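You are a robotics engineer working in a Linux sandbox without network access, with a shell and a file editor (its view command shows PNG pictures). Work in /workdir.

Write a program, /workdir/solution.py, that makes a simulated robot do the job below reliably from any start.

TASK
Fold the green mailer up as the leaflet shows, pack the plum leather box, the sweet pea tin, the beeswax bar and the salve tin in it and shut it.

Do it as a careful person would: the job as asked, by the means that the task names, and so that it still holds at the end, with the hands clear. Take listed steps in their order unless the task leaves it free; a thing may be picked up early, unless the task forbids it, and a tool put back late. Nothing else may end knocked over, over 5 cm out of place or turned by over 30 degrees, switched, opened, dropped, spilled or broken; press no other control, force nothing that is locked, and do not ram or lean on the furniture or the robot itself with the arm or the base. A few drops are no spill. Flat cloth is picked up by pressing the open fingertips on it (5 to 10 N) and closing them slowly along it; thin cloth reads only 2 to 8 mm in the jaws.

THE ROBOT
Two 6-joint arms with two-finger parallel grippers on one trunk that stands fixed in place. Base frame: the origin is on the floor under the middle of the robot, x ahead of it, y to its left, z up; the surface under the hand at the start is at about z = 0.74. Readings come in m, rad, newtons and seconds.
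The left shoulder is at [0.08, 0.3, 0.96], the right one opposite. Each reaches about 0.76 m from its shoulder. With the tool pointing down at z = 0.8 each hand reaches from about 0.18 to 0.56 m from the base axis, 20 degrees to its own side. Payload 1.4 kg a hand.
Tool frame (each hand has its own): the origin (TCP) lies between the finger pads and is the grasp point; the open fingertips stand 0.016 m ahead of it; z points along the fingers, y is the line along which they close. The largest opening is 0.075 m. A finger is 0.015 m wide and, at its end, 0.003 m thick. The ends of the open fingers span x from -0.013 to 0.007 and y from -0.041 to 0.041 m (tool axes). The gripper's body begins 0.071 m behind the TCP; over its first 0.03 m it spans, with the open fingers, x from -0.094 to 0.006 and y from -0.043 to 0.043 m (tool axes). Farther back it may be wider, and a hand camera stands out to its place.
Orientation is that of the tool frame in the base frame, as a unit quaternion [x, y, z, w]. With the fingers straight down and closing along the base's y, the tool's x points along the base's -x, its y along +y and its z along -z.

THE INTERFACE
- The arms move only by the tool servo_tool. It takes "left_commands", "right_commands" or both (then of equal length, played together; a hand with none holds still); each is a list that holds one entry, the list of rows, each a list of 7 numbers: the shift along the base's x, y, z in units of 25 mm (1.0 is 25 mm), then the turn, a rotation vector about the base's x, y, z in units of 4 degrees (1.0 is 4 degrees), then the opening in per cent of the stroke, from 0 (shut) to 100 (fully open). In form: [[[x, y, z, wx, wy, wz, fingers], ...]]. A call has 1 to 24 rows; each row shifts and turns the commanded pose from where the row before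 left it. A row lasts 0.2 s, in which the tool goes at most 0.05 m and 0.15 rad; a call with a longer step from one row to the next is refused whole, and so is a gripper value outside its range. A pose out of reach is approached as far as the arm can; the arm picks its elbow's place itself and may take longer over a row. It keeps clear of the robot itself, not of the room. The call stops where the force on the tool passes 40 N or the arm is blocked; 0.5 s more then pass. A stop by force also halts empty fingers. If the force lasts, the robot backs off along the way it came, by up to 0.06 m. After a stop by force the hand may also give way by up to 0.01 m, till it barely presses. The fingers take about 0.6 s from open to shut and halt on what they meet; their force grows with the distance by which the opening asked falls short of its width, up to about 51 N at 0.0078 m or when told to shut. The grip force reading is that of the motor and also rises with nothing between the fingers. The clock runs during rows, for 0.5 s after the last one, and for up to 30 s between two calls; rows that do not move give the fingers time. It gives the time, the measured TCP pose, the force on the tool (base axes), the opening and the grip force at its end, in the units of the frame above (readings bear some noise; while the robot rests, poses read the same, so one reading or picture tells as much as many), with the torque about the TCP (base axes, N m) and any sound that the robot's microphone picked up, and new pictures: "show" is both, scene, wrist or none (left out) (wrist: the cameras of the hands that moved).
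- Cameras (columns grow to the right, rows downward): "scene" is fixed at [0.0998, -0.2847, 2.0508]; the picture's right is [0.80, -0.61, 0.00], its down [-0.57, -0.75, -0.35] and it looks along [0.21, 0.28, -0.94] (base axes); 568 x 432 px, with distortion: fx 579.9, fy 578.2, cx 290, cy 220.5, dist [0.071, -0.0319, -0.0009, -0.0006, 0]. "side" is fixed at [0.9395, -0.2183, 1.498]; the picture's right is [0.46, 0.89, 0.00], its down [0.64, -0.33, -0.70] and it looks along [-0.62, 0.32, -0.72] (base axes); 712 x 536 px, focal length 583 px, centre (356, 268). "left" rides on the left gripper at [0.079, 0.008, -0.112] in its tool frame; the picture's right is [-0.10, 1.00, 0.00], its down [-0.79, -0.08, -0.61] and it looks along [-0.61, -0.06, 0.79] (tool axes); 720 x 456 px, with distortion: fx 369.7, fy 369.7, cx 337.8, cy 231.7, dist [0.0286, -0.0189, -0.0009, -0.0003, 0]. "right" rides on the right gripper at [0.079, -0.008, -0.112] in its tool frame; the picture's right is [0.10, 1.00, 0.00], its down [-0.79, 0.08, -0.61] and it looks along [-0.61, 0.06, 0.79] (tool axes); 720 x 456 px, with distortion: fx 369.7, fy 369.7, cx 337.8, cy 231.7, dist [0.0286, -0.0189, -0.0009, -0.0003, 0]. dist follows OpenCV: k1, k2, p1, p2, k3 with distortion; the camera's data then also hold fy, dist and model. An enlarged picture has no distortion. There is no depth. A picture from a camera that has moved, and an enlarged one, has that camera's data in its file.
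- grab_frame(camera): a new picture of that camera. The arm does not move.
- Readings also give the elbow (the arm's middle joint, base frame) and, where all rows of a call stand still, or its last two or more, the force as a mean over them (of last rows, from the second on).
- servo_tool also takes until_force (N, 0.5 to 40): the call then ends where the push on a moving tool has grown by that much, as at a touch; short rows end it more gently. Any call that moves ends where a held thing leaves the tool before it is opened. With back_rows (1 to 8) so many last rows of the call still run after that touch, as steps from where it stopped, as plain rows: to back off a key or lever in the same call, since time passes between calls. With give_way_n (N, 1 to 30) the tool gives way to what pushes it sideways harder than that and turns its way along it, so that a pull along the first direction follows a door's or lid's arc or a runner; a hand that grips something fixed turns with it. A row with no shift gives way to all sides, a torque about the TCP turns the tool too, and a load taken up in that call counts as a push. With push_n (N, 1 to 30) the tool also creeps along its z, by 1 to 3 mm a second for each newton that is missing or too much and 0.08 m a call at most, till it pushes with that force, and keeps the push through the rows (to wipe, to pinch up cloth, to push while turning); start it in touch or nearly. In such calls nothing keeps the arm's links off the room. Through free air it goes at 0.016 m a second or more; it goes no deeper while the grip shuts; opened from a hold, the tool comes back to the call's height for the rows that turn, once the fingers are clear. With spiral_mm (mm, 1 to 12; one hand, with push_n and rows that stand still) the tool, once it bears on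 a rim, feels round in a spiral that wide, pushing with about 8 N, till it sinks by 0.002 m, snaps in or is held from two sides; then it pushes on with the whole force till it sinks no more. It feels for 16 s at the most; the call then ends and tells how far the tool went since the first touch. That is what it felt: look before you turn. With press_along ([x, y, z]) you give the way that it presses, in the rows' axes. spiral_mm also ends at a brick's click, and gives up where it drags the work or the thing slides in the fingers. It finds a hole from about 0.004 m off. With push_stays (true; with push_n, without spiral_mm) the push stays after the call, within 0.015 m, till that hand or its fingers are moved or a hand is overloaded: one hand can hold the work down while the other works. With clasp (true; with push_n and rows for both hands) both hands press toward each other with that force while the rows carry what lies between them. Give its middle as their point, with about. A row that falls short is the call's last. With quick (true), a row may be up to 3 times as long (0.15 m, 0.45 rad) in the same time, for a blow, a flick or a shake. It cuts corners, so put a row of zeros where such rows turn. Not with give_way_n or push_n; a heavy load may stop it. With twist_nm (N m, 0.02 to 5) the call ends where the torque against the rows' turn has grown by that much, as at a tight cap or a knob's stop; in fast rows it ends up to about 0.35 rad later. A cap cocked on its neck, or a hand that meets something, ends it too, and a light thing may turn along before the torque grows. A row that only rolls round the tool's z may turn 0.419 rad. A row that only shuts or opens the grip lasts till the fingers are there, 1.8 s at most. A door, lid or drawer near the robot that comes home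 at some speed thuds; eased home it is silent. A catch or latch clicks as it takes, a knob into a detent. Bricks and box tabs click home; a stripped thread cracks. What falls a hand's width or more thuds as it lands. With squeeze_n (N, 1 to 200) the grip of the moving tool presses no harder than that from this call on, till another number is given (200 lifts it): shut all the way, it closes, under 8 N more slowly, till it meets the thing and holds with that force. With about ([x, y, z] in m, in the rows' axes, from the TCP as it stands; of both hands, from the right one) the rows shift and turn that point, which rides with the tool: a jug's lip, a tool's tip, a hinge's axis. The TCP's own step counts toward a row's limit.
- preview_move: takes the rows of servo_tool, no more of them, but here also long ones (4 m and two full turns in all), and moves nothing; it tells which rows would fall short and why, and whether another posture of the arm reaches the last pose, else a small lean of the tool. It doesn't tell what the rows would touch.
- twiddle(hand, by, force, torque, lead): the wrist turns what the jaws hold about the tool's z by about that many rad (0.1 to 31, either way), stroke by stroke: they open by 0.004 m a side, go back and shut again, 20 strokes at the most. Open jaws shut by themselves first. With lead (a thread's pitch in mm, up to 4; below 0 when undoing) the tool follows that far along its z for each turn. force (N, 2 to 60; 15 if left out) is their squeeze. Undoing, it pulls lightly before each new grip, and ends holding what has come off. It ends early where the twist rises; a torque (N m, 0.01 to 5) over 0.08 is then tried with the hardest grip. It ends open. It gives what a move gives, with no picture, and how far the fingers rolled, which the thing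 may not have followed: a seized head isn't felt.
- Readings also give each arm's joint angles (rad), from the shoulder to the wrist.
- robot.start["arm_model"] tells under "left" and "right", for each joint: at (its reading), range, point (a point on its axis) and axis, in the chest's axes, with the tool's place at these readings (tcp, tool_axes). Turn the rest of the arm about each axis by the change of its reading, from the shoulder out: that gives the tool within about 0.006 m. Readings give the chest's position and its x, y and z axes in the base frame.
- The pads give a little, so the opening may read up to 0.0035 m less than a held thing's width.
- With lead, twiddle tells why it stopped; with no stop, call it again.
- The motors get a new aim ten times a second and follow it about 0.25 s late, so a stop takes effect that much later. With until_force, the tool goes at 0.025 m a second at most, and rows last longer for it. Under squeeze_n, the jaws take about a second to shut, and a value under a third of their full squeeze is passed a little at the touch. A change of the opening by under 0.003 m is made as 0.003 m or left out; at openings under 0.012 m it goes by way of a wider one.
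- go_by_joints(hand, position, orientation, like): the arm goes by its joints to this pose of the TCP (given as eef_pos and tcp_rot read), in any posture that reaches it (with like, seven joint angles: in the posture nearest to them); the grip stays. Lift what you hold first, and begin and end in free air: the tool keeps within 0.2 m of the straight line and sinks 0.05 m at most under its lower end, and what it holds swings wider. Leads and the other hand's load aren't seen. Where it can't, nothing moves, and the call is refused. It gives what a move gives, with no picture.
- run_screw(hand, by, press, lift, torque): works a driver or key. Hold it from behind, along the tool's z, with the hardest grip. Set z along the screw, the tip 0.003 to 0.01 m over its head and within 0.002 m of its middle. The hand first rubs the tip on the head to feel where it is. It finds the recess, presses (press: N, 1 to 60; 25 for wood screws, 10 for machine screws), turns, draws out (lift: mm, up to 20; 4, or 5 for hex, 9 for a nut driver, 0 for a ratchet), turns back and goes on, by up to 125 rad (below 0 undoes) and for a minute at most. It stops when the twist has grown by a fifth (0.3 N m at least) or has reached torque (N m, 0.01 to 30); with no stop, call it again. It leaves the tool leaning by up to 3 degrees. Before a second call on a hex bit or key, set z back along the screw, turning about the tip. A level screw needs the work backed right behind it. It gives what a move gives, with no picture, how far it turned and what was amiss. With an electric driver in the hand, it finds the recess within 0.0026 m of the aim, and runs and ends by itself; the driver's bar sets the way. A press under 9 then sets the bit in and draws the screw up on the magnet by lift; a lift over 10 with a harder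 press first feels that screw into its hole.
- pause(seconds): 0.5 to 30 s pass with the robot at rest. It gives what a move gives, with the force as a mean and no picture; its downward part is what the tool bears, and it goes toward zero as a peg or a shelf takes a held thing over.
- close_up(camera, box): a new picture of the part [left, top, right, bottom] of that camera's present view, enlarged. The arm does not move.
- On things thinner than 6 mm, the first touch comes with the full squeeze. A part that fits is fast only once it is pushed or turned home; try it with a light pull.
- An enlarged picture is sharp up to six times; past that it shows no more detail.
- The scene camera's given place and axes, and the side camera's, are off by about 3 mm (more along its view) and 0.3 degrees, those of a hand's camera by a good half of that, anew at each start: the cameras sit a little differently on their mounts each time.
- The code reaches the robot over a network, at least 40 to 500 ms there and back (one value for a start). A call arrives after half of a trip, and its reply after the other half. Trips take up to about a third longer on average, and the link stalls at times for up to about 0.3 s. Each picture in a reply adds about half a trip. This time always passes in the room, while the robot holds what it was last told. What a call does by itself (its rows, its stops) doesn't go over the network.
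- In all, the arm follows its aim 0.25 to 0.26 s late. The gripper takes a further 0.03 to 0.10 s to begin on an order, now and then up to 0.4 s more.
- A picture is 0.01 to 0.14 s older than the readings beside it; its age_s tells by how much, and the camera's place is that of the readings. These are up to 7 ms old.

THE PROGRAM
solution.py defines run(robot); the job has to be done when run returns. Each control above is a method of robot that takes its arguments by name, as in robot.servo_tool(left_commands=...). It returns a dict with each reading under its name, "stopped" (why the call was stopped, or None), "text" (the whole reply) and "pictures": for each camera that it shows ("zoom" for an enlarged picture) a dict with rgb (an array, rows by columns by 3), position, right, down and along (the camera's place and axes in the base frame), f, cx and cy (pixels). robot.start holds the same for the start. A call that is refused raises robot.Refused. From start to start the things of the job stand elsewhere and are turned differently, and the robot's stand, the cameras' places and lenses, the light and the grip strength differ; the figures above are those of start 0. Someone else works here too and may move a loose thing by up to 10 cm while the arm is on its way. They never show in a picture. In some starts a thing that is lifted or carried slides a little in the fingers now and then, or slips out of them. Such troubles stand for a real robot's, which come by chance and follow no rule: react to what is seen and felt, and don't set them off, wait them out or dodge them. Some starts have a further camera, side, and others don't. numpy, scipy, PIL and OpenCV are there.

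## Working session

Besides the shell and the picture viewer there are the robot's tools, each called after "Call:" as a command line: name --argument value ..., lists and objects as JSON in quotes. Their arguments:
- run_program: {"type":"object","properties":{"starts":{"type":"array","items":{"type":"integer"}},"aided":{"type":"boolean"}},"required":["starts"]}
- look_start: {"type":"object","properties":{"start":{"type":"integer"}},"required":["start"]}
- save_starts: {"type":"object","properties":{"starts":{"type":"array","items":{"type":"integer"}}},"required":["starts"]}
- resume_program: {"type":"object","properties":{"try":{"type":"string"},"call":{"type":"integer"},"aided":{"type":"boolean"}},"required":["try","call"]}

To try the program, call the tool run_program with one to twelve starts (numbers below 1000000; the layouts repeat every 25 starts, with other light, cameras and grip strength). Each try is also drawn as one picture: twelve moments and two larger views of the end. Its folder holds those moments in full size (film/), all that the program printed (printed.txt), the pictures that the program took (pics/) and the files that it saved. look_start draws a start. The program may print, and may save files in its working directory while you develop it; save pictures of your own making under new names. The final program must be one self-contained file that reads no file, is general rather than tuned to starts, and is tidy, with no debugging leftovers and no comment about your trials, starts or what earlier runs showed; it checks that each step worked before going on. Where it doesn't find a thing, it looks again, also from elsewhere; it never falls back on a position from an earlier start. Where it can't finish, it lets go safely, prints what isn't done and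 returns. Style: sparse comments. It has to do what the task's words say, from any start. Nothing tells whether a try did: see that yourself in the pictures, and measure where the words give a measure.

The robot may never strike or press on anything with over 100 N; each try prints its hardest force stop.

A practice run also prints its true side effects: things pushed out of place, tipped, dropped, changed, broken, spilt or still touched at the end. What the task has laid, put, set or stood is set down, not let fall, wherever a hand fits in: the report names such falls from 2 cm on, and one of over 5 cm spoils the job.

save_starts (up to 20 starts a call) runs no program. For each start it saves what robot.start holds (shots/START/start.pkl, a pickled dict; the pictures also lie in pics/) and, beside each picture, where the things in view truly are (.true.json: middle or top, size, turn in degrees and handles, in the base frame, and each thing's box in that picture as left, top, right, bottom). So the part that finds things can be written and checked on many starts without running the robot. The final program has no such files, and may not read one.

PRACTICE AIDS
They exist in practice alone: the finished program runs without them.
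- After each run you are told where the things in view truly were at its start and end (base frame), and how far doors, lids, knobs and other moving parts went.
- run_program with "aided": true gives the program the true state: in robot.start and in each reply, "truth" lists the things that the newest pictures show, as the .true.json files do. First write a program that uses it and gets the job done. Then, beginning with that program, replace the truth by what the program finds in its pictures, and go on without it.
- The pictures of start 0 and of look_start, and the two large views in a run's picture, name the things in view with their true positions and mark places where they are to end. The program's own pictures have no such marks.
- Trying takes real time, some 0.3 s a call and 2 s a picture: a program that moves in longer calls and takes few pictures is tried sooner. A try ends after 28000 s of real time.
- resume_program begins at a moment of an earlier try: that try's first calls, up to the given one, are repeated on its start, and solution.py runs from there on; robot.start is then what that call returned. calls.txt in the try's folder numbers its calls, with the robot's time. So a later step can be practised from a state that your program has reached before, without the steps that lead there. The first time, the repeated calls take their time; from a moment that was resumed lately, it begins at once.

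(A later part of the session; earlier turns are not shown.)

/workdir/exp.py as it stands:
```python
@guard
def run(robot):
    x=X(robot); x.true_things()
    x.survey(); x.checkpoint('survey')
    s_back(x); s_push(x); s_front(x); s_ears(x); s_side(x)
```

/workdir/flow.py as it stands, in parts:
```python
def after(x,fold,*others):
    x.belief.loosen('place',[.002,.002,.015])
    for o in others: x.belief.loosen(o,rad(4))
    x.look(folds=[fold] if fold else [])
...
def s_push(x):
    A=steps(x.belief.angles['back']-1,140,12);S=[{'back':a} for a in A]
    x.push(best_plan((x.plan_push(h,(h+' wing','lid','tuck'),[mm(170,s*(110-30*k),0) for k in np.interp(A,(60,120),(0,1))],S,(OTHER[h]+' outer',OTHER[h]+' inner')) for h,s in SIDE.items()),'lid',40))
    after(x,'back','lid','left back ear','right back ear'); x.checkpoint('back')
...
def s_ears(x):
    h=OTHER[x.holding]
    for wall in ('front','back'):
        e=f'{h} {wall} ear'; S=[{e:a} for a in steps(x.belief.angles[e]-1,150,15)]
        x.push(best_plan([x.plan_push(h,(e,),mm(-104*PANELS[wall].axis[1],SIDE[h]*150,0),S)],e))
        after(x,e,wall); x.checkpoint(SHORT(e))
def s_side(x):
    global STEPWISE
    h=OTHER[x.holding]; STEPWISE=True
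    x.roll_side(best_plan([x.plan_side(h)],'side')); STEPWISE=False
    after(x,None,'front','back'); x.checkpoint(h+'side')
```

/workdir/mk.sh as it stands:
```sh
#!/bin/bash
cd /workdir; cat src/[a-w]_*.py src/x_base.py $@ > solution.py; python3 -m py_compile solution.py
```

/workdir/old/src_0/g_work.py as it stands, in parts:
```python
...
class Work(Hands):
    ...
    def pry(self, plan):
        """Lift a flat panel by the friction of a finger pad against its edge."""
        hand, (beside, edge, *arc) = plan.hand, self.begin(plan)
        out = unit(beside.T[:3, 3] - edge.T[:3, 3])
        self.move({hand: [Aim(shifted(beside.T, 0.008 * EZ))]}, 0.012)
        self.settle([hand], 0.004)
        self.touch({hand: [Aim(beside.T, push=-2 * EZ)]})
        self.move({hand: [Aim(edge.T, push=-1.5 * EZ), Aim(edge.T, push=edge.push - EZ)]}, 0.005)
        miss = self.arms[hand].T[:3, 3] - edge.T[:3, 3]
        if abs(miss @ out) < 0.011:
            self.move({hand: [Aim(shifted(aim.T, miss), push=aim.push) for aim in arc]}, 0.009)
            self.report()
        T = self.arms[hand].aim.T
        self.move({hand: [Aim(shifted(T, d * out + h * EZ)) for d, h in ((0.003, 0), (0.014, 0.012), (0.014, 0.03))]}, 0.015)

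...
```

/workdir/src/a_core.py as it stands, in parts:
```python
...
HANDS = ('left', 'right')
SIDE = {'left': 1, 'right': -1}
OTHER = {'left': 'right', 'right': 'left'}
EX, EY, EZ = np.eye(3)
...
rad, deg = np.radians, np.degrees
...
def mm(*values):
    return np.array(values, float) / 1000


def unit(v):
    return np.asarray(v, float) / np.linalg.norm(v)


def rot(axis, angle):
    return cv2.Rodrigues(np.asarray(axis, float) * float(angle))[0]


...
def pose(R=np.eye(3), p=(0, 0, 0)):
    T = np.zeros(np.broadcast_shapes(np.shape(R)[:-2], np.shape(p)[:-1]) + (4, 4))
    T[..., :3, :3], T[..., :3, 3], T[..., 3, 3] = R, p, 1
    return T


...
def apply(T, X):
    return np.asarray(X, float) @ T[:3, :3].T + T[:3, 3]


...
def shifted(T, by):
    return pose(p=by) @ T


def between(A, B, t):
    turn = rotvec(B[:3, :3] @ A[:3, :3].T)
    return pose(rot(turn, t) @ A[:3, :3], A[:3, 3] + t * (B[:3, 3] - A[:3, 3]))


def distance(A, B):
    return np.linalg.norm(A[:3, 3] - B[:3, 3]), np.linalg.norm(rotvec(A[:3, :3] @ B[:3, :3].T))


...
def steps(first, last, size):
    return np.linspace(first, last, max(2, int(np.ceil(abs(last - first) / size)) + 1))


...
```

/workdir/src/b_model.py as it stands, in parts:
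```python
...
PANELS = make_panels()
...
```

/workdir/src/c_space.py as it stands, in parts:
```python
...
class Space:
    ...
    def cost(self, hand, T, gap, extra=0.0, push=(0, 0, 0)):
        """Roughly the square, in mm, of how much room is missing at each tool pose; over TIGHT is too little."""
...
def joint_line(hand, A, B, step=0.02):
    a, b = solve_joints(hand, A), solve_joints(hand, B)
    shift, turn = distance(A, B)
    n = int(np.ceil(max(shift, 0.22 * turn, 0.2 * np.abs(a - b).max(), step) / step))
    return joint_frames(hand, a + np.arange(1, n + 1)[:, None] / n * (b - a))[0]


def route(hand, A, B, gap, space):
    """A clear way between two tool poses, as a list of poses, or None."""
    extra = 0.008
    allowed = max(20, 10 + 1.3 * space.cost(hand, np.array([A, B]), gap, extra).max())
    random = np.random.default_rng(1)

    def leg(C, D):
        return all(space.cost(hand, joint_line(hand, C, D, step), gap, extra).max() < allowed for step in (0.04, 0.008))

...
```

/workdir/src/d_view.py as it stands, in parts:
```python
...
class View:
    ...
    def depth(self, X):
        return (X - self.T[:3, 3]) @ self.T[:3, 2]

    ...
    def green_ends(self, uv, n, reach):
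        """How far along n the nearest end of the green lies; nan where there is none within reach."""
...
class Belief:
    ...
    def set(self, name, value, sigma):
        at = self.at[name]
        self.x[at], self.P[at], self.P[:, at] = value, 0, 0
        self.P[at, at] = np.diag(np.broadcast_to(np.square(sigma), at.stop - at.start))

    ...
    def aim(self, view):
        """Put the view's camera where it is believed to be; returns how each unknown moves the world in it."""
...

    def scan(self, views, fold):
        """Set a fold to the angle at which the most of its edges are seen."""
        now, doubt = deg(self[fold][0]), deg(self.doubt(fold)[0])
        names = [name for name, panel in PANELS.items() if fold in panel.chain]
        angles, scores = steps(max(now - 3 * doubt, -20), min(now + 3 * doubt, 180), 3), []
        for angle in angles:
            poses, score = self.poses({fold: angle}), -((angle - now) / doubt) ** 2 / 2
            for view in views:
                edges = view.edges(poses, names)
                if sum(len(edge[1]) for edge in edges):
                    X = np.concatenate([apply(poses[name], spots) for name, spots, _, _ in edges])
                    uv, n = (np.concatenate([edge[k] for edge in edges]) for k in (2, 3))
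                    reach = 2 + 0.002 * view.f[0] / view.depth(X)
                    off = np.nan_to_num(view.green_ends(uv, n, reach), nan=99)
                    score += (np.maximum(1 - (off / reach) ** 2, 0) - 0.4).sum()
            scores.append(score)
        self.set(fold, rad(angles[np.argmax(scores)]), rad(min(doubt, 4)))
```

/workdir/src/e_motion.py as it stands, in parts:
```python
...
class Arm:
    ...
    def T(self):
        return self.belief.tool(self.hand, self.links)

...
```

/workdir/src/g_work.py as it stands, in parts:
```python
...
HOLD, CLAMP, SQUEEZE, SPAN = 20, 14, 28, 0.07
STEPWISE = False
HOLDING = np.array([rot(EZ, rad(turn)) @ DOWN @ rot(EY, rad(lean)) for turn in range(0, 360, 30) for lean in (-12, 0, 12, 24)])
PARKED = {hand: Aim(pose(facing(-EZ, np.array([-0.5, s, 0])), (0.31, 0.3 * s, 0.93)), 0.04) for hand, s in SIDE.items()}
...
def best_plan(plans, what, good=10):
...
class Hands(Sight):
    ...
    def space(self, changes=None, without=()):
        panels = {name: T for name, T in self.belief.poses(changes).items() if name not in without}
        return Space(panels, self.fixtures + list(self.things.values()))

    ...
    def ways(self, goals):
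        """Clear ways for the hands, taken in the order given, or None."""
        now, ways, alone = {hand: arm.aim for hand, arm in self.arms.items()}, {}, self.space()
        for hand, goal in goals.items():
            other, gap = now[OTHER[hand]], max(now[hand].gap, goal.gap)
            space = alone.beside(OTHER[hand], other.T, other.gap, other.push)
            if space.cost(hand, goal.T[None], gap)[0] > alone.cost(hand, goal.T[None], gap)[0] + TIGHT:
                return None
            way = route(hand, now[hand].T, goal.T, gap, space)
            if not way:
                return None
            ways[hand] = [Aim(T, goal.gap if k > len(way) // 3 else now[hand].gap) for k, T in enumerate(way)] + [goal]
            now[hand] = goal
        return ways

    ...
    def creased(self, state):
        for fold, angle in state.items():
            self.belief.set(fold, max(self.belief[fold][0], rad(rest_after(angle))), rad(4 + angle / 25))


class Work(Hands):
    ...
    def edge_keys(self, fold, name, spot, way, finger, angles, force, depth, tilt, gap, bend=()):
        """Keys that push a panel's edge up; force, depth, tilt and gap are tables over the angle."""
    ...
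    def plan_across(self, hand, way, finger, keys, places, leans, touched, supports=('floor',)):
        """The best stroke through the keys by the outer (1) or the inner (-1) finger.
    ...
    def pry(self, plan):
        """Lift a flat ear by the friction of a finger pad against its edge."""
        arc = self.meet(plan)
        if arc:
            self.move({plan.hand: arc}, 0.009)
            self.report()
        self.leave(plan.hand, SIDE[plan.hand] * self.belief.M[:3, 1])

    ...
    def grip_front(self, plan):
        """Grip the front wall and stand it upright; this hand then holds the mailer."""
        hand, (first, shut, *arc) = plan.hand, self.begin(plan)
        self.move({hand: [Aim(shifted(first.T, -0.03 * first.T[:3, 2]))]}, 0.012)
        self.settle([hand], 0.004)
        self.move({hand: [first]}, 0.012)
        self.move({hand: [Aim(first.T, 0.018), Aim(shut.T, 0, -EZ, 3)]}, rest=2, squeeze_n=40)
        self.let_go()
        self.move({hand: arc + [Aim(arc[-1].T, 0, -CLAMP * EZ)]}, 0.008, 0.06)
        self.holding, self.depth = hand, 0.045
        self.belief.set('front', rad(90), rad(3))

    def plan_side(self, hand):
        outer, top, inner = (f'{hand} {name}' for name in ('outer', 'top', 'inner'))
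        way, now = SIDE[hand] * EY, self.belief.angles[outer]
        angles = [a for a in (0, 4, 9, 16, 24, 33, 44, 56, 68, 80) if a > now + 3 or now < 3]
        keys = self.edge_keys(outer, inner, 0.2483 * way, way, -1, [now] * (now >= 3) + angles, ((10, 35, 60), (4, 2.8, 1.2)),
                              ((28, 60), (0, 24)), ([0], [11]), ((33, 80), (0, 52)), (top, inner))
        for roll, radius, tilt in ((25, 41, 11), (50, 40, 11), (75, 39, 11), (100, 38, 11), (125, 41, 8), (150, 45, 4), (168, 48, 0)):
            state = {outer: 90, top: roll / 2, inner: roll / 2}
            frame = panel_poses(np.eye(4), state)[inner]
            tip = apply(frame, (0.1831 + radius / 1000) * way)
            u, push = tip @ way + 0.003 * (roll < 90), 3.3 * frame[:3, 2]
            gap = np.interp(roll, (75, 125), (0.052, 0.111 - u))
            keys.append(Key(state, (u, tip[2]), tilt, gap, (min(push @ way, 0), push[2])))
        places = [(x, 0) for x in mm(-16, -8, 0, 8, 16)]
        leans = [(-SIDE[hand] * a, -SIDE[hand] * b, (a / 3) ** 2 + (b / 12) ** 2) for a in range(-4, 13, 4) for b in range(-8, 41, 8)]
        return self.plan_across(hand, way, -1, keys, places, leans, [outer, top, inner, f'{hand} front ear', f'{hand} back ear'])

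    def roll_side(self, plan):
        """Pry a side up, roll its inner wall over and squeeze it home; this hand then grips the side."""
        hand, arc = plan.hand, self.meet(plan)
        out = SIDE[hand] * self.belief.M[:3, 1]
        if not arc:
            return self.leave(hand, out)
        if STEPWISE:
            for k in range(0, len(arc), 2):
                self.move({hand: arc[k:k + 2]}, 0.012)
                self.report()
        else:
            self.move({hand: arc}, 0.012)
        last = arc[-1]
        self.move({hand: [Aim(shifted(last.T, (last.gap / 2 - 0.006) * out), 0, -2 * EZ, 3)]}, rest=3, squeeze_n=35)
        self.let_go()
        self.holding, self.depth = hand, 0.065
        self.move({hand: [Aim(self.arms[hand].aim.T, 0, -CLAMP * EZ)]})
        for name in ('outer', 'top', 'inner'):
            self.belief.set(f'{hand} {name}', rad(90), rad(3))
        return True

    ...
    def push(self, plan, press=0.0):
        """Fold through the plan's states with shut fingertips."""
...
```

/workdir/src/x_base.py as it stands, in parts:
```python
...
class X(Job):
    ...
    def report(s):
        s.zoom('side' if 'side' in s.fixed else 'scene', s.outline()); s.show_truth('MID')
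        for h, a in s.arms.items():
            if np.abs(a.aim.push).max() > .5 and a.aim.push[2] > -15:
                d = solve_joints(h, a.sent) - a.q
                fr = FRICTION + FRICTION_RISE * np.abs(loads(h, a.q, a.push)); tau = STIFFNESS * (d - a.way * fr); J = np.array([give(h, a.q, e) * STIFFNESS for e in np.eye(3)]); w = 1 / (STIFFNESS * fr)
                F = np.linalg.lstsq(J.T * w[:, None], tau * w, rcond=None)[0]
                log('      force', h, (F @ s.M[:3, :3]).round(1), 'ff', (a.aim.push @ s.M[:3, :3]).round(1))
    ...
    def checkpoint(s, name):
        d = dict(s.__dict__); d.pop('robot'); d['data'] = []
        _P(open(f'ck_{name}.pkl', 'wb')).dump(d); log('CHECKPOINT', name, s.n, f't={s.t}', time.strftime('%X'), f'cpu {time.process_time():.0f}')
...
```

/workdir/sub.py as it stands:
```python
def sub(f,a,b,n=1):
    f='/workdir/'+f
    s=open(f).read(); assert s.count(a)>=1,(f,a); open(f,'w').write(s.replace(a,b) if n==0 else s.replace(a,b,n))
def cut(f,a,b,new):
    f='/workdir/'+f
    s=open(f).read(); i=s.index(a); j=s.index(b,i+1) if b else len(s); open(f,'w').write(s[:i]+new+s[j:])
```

```bash
cd /workdir; python3 - <<'E'
from sub import *
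cut('src/c_space.py',"def route(",None,'''def route(hand, A, B, gaps, space):
    """A way between two tool poses that is clear for both openings of the jaws, as a list of poses, or None."""
    extra, random = 0.008, np.random.default_rng(1)
    cramped = {gap: 10 + 1.3 * space.cost(hand, np.array([A, B]), gap, extra) for gap in gaps}

    def clear(T):
        fade = np.clip(1.3 - np.linalg.norm(T[:, None, :3, 3] - [A[:3, 3], B[:3, 3]], axis=2) / 0.03, 0, 1)
        return all(np.all(space.cost(hand, T, gap, extra) < np.maximum((fade * ends).max(1), 20)) for gap, ends in cramped.items())

    def leg(C, D):
        return all(clear(joint_line(hand, C, D, step)) for step in (0.04, 0.008))

    def exits(T):
        ways = (EZ, -T[:3, 2], unit(EZ + SIDE[hand] * EY), SIDE[hand] * EY, unit(EZ - EX))
        places = [shifted(T, length * way) for length in (0.04, 0.08, 0.13) for way in ways]
        return [T] + [C for C in places if clear(C[None]) and leg(T, C)]

    if leg(A, B):
        return list(joint_line(hand, A, B))
    starts, ends = exits(A), exits(B)
    ways = [(C, D) for C in starts for D in ends]
    ways.sort(key=lambda way: sum(distance(*pair)[0] for pair in zip((A, *way), (*way, B))))
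    ways = ways[1:40]
    for k in range(150):
        C, D = starts[random.integers(len(starts))], ends[random.integers(len(ends))]
        via = between(C, D, random.uniform(0.2, 0.8))
        spread = 0.03 + 0.0008 * k
        via = pose(rot(random.normal(0, 4 * spread, 3), 1) @ via[:3, :3],
                   via[:3, 3] + spread * (random.normal(0, 1, 3) + EZ + SIDE[hand] * EY / 2))
        if clear(via[None]):
            ways.append((C, via, D))
    for way in ways:
        if all(leg(C, D) for C, D in zip(way, way[1:])):
            return [T for C, D in zip((A, *way), (*way, B)) if C is not D for T in joint_line(hand, C, D)]
    return None
''')
f='src/g_work.py'
sub(f,"other, gap = now[OTHER[hand]], max(now[hand].gap, goal.gap)","other, gap = now[OTHER[hand]], goal.gap")
sub(f,"route(hand, now[hand].T, goal.T, gap, space)","route(hand, now[hand].T, goal.T, {now[hand].gap, gap}, space)")
sub(f,"self.holding, self.depth = hand, 0.04\n","self.holding, self.depth = hand, 0.058\n")
sub(f,"self.holding, self.depth = hand, 0.065\n","self.holding, self.depth = hand, 0.07\n")
cut(f,"    def plan_side(","        for roll, radius, tilt",'''    def plan_flap(self, hand):
        outer, top, inner = SIDES[hand]
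        way = SIDE[hand] * EY
        keys = self.edge_keys(outer, inner, 0.2483 * way, way, 1, (0, 4, 9, 16, 24, 33, 44, 56), ((10, 35, 60), (4.5, 2.8, 1.5)),
                              ((24, 56), (0, 12)), ([0], [5]), ([0], [30]), (top, inner))
        leans = [(-SIDE[hand] * a, -SIDE[hand] * b, (a / 3) ** 2 + ((b - a) / 12) ** 2) for a in range(-4, 13, 4) for b in range(-8, 33, 8)]
        return self.plan_across(hand, way, 1, keys, [(x, 0) for x in mm(-16, -8, 0, 8, 16)], leans, SIDES[hand])

    def plan_side(self, hand):
        outer, top, inner = SIDES[hand]
        way = SIDE[hand] * EY
        keys = self.edge_keys(outer, inner, 0.2483 * way, way, -1, steps(self.belief.angles[outer], 80, 12), ((35, 60), (2, 1.2)),
                              ([0], [24]), ([0], [11]), ([0], [52]), (top, inner))
''')
sub(f,"leans = [(-SIDE[hand] * a, -SIDE[hand] * b, (a / 3) ** 2 + (b / 12) ** 2) for a in range(-4, 13, 4) for b in range(-8, 41, 8)]","leans = [(-SIDE[hand] * a, -SIDE[hand] * b, ((b - a) / 12) ** 2 + (b / 12) ** 2) for a in range(0, 33, 8) for b in range(-8, 41, 8)]")
sub(f,"STEPWISE = False","STEPWISE = False\nSIDES = {hand: [f'{hand} {name}' for name in ('outer', 'top', 'inner')] for hand in HANDS}")
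sub(f,'''"""Lift a flat ear by''','''"""Lift a flat panel by''')
cut('src/d_view.py',"    def scan(",None,'''    def support(self, views, changes):
        """How many more of the edges that depend on these fold angles are seen than missed."""
        names = [name for name, panel in PANELS.items() if set(changes) & set(panel.chain)]
        poses, score = self.poses(changes), 0
        for view in views:
            edges = view.edges(poses, names)
            if sum(len(edge[1]) for edge in edges):
                X = np.concatenate([apply(poses[name], spots) for name, spots, _, _ in edges])
                uv, n = (np.concatenate([edge[k] for edge in edges]) for k in (2, 3))
                reach = 2 + 0.002 * view.f[0] / view.depth(X)
                off = np.nan_to_num(view.green_ends(uv, n, reach), nan=99)
                score += (np.maximum(1 - (off / reach) ** 2, 0) - 0.4).sum()
        return score

    def scan(self, views, fold):
        """Set a fold to the angle at which the most of its edges are seen."""
        now, doubt = deg(self[fold][0]), deg(self.doubt(fold)[0])
        angles = steps(-3, min(max(now + 25, 45), 150), 3)
        scores = [self.support(views, {fold: angle}) - 2 * np.log1p(((angle - now) / doubt) ** 2 / 2) for angle in angles]
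        self.set(fold, rad(angles[np.argmax(scores)]), rad(min(doubt, 4)))
''')
sub('flow.py',"[mm(170,s*(110-30*k),0) for k in np.interp(A,(60,120),(0,1))]","[mm(np.interp(a,(90,135),(205,185)),s*np.interp(a,(50,90,135),(112,102,75)),0) for a in A]")
sub('flow.py',"""    h=OTHER[x.holding]; STEPWISE=True
""","""    h=OTHER[x.holding]
    x.pry(best_plan([x.plan_flap(h)],'side')); x.creased({h+' outer':56}); after(x,h+' outer',h+' top',h+' inner'); x.checkpoint(h+'flap')
    STEPWISE=True
""")
sub('src/x_base.py',"if np.abs(a.aim.push).max() > .5 and a.aim.push[2] > -15:","if np.abs(a.aim.push).max() > .5 and a.aim.push[2] > -10:")
E
./mk.sh flow.py exp.py
```

```text
(no output)
```

Call:
run_program --starts '[16,2,22]' --aided true

```text
start 16: the program ran to its end; ended at 67 s after 44 calls; force stops 0; side effects: none; picture: runs/027_start16/film.png
truly, at the start (base frame, m): green mailer middle [0.422, 0.034, 0.741], turned -95.0 degrees; plum leather box middle [0.501, -0.251, 0.749], turned 174.0 degrees; green mailer inside top [0.426, 0.033, 0.743], turned -95.0 degrees; sweet pea tin middle [0.384, 0.361, 0.748], turned 96.0 degrees; beeswax bar middle [0.592, 0.256, 0.748], turned 4.0 degrees; salve tin middle [0.313, -0.167, 0.749], turned -135.0 degrees; green mailer right front ear middle [0.312, -0.092, 0.741], turned to -0.0 degrees (shut 90.0, open 0.0); green mailer right outer wall middle [0.41, -0.108, 0.741], turned to 0.0 degrees (shut 90.0, open 0.0); green mailer right wall top middle [0.407, -0.146, 0.741], turned to 0.0 degrees (shut 90.0, open 0.0); green mailer right inner wall middle [0.404, -0.182, 0.741], turned to 0.0 degrees (shut 90.0, open 0.0); green mailer front wall middle [0.322, 0.042, 0.741],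 turned to 0.0 degrees (shut 90.0, open 0.0); green mailer left front ear middle [0.335, 0.176, 0.741], turned to -0.0 degrees (shut 90.0, open 0.0); green mailer left outer wall middle [0.434, 0.176, 0.741], turned to 0.0 degrees (shut 90.0, open 0.0); green mailer right back ear middle [0.51, -0.109, 0.741], turned to 0.0 degrees (shut 90.0, open 0.0); green mailer left wall top middle [0.437, 0.213, 0.741], turned to 0.0 degrees (shut 90.0, open 0.0); green mailer left inner wall middle [0.44, 0.25, 0.741], turned to 0.0 degrees (shut 90.0, open 0.0)
truly, at the end (base frame, m): green mailer middle [0.42, 0.036, 0.742], turned -95.0 degrees; plum leather box middle [0.501, -0.251, 0.749], turned 174.0 degrees; green mailer inside top [0.424, 0.035, 0.743], turned -95.0 degrees; sweet pea tin middle [0.384, 0.361, 0.748], turned 96.0 degrees; beeswax bar middle [0.592, 0.256, 0.748], turned 4.0 degrees; salve tin middle [0.313, -0.167, 0.749], turned -135.0 degrees; green mailer left front ear middle [0.334, 0.179, 0.742], turned to 0.0 degrees (shut 90.0, open 0.0); green mailer left inner wall middle [0.44, 0.251, 0.742], turned to -0.0 degrees (shut 90.0, open 0.0); green mailer left wall top middle [0.437, 0.215, 0.742], turned to -0.0 degrees (shut 90.0, open 0.0); green mailer right inner wall middle [0.4, -0.18, 0.742], turned to 0.0 degrees (shut 90.0, open 0.0); green mailer left outer wall middle [0.433, 0.178, 0.742], turned to 0.0 degrees (shut 90.0, open 0.0); green mailer right wall top middle [0.403, -0.143, 0.742], turned to 0.1 degrees (shut 90.0, open 0.0); green mailer right front ear middle [0.309, -0.089, 0.742], turned to 0.0 degrees (shut 90.0, open 0.0); green mailer right outer wall middle [0.407, -0.106, 0.741], turned to -0.0 degrees (shut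 90.0, open 0.0); green mailer left back ear middle [0.528, 0.161, 0.755], turned to 0.0 degrees (shut 90.0, open 0.0); green mailer front wall middle [0.32, 0.045, 0.742], turned to 0.3 degrees (shut 90.0, open 0.0)
truly, parts that move: green mailer right front ear turns from 90 (shut) to 0 (open) degrees: -0 at the start, -0 to -0 on the way, 0 at the end; green mailer right outer wall turns from 90 (shut) to 0 (open) degrees: 0 at the start, -0.1 to 0 on the way, -0 at the end; green mailer right wall top turns from 90 (shut) to 0 (open) degrees: 0 at the start, 0 to 0.1 on the way, 0.1 at the end; green mailer right inner wall turns from 90 (shut) to 0 (open) degrees: 0 at the start, 0 to 0 on the way, 0 at the end; green mailer front wall turns from 90 (shut) to 0 (open) degrees: 0 at the start, 0 to 0.3 on the way, 0.3 at the end; green mailer left front ear turns from 90 (shut) to 0 (open) degrees: -0 at the start, -0 to -0 on the way, 0 at the end; green mailer left outer wall turns from 90 (shut) to 0 (open) degrees: 0 at the start, 0 to 0 on the way, 0 at the end; green mailer right back ear turns from 90 (shut) to 0 (open) degrees: 0 at the start, 0 to 47 on the way, 18.7 at the end

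start 2: the program ran to its end; ended at 225 s after 140 calls; force stops 0; side effects: gift box front is still touched; picture: runs/027_start2/film.png
truly, at the start (base frame, m): green mailer middle [0.376, 0.053, 0.741], turned -93.0 degrees; plum leather box middle [0.579, -0.196, 0.749], turned 85.0 degrees; green mailer inside top [0.38, 0.053, 0.743], turned -93.0 degrees; sweet pea tin middle [0.381, 0.348, 0.748], turned 174.0 degrees; beeswax bar middle [0.437, 0.411, 0.748], turned 12.0 degrees; salve tin middle [0.448, -0.283, 0.749], turned 20.0 degrees; green mailer right outer wall middle [0.369, -0.089, 0.741], turned to 0.0 degrees (shut 90.0, open 0.0); green mailer right front ear middle [0.27, -0.076, 0.741], turned to -0.0 degrees (shut 90.0, open 0.0); green mailer right wall top middle [0.367, -0.126, 0.741], turned to 0.0 degrees (shut 90.0, open 0.0); green mailer right inner wall middle [0.365, -0.163, 0.741], turned to 0.0 degrees (shut 90.0, open 0.0); green mailer right back ear middle [0.468, -0.087, 0.741], turned to 0.0 degrees (shut 90.0, open 0.0); green mailer front wall middle [0.276, 0.058, 0.741], turned to 0.0 degrees (shut 90.0, open 0.0); green mailer left front ear middle [0.284, 0.193, 0.741], turned to -0.0 degrees (shut 90.0, open 0.0); green mailer left outer wall middle [0.384, 0.196, 0.741], turned to 0.0 degrees (shut 90.0, open 0.0); green mailer left wall top middle [0.386, 0.233, 0.741], turned to 0.0 degrees (shut 90.0, open 0.0); green mailer back wall middle [0.477, 0.048, 0.741], turned to -0.0 degrees (shut 90.0, open 0.0)
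truly, at the end (base frame, m): green mailer middle [0.372, 0.046, 0.741], turned -94.0 degrees; plum leather box middle [0.579, -0.196, 0.749], turned 85.0 degrees; green mailer inside top [0.376, 0.046, 0.743], turned -94.0 degrees; sweet pea tin middle [0.381, 0.348, 0.748], turned 174.0 degrees; beeswax bar middle [0.437, 0.411, 0.748], turned 12.0 degrees; salve tin middle [0.448, -0.283, 0.749], turned 20.0 degrees; green mailer front wall middle [0.306, 0.051, 0.775], turned to 90.8 degrees (shut 90.0, open 0.0); green mailer left front ear middle [0.316, 0.185, 0.774], turned to -0.0 degrees (shut 90.0, open 0.0); green mailer right inner wall middle [0.356, -0.17, 0.742], turned to -0.4 degrees (shut 90.0, open 0.0); green mailer left outer wall middle [0.382, 0.188, 0.742], turned to 0.0 degrees (shut 90.0, open 0.0); green mailer right wall top middle [0.359, -0.133, 0.742], turned to -0.4 degrees (shut 90.0, open 0.0); green mailer left wall top middle [0.385, 0.225, 0.742], turned to 0.1 degrees (shut 90.0, open 0.0); green mailer right outer wall middle [0.361, -0.096, 0.742], turned to 0.4 degrees (shut 90.0, open 0.0); green mailer left inner wall middle [0.387, 0.262, 0.742], turned to -0.0 degrees (shut 90.0, open 0.0); green mailer left back ear middle [0.475, 0.173, 0.761], turned to 16.0 degrees (shut 90.0, open 0.0); green mailer right front ear middle [0.328, -0.059, 0.774], turned to 84.9 degrees (shut 90.0, open 0.0)
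truly, parts that move: green mailer right outer wall turns from 90 (shut) to 0 (open) degrees: 0 at the start, 0 to 0.7 on the way, 0.4 at the end; green mailer right front ear turns from 90 (shut) to 0 (open) degrees: -0 at the start, -0 to 160.4 on the way, 84.9 at the end; green mailer right wall top turns from 90 (shut) to 0 (open) degrees: 0 at the start, -0.4 to 0.2 on the way, -0.4 at the end; green mailer right inner wall turns from 90 (shut) to 0 (open) degrees: 0 at the start, -0.4 to 0 on the way, -0.4 at the end; green mailer right back ear turns from 90 (shut) to 0 (open) degrees: 0 at the start, 0 to 151.3 on the way, 80.7 at the end; green mailer front wall turns from 90 (shut) to 0 (open) degrees: 0 at the start, 0 to 90.8 on the way, 90.8 at the end; green mailer left front ear turns from 90 (shut) to 0 (open) degrees: -0 at the start, -0 to -0 on the way, -0 at the end; green mailer left outer wall turns from 90 (shut) to 0 (open) degrees: 0 at the start, 0 to 0.1 on the way, 0 at the end

start 22: the program ran to its end; ended at 229 s after 130 calls; force stops 0; side effects: gift box front is still touched; picture: runs/027_start22/film.png
truly, at the start (base frame, m): green mailer middle [0.38, -0.007, 0.741], turned -89.0 degrees; plum leather box middle [0.399, -0.413, 0.749], turned -32.0 degrees; green mailer inside top [0.384, -0.007, 0.743], turned -89.0 degrees; sweet pea tin middle [0.583, 0.227, 0.748], turned -30.0 degrees; beeswax bar middle [0.361, 0.309, 0.748], turned 30.0 degrees; salve tin middle [0.517, -0.389, 0.749], turned -178.0 degrees; green mailer left front ear middle [0.278, 0.126, 0.741], turned to -0.0 degrees (shut 90.0, open 0.0); green mailer right inner wall middle [0.385, -0.224, 0.741], turned to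 0.0 degrees (shut 90.0, open 0.0); green mailer right wall top middle [0.384, -0.187, 0.741], turned to 0.0 degrees (shut 90.0, open 0.0); green mailer left outer wall middle [0.377, 0.135, 0.741], turned to 0.0 degrees (shut 90.0, open 0.0); green mailer right outer wall middle [0.383, -0.15, 0.741], turned to 0.0 degrees (shut 90.0, open 0.0); green mailer right front ear middle [0.284, -0.144, 0.741], turned to -0.0 degrees (shut 90.0, open 0.0); green mailer left wall top middle [0.376, 0.173, 0.741], turned to 0.0 degrees (shut 90.0, open 0.0); green mailer left inner wall middle [0.375, 0.21, 0.741], turned to 0.0 degrees (shut 90.0, open 0.0); green mailer front wall middle [0.28, -0.009, 0.741], turned to 0.0 degrees (shut 90.0, open 0.0); green mailer right back ear middle [0.482, -0.14, 0.741], turned to 0.0 degrees (shut 90.0, open 0.0)
truly, at the end (base frame, m): green mailer middle [0.379, -0.006, 0.741], turned -85.0 degrees; plum leather box middle [0.399, -0.413, 0.749], turned -32.0 degrees; green mailer inside top [0.383, -0.005, 0.743], turned -85.0 degrees; sweet pea tin middle [0.583, 0.227, 0.748], turned -30.0 degrees; beeswax bar middle [0.361, 0.309, 0.748], turned 30.0 degrees; salve tin middle [0.517, -0.389, 0.749], turned -178.0 degrees; green mailer right front ear middle [0.326, -0.146, 0.774], turned to 0.1 degrees (shut 90.0, open 0.0); green mailer front wall middle [0.313, -0.012, 0.775], turned to 90.8 degrees (shut 90.0, open 0.0); green mailer right outer wall middle [0.392, -0.147, 0.742], turned to 0.3 degrees (shut 90.0, open 0.0); green mailer right wall top middle [0.395, -0.185, 0.742], turned to -0.3 degrees (shut 90.0, open 0.0); green mailer left front ear middle [0.333, 0.098, 0.774], turned to 85.1 degrees (shut 90.0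, open 0.0); green mailer left back ear middle [0.454, 0.111, 0.781], turned to 82.2 degrees (shut 90.0, open 0.0); green mailer left wall top middle [0.362, 0.173, 0.742], turned to 0.4 degrees (shut 90.0, open 0.0); green mailer left outer wall middle [0.366, 0.136, 0.742], turned to 0.7 degrees (shut 90.0, open 0.0); green mailer left inner wall middle [0.359, 0.21, 0.743], turned to 0.6 degrees (shut 90.0, open 0.0); green mailer right inner wall middle [0.399, -0.221, 0.742], turned to -0.4 degrees (shut 90.0, open 0.0)
truly, parts that move: green mailer left front ear turns from 90 (shut) to 0 (open) degrees: -0 at the start, -0 to 157.5 on the way, 85.1 at the end; green mailer right inner wall turns from 90 (shut) to 0 (open) degrees: 0 at the start, -0.7 to 0 on the way, -0.4 at the end; green mailer right wall top turns from 90 (shut) to 0 (open) degrees: 0 at the start, -0.7 to 0 on the way, -0.3 at the end; green mailer left outer wall turns from 90 (shut) to 0 (open) degrees: 0 at the start, -0.1 to 0.7 on the way, 0.7 at the end; green mailer right outer wall turns from 90 (shut) to 0 (open) degrees: 0 at the start, 0 to 0.7 on the way, 0.3 at the end; green mailer right front ear turns from 90 (shut) to 0 (open) degrees: -0 at the start, -0 to 0.1 on the way, 0.1 at the end; green mailer left wall top turns from 90 (shut) to 0 (open) degrees: 0 at the start, 0 to 0.4 on the way, 0.4 at the end; green mailer left inner wall turns from 90 (shut) to 0 (open) degrees: 0 at the start, -0.2 to 0.6 on the way, 0.6 at the end
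```

```bash
cd /workdir; ls; wc -l src/*.py flow.py exp.py
```

```text
__pycache__
blank.py
cal1.pkl
cal1.py
cal2.py
cal3.pkl
cal3.py
cal4.py
cal5.py
cal6.py
cal7.py
dev.py
exp.py
flow.py
geo.py
grip.py
ident.py
kin.py
last.sh
lg.sh
log.txt
ls_truth.py
mk.sh
mont.py
old
pics
plate.py
runs
shots
solution.py
src
start0
sub.py
t1.py
t2.py
t3.py
t4.py
t5.py
t6.py
t7.py
t8.py
t9.py
util.py
  139 src/a_core.py
   89 src/b_model.py
  230 src/c_space.py
  283 src/d_view.py
  175 src/e_motion.py
   38 src/f_sight.py
  438 src/g_work.py
   41 src/h_job.py
   97 src/x_base.py
   44 flow.py
    5 exp.py
 1579 total
```

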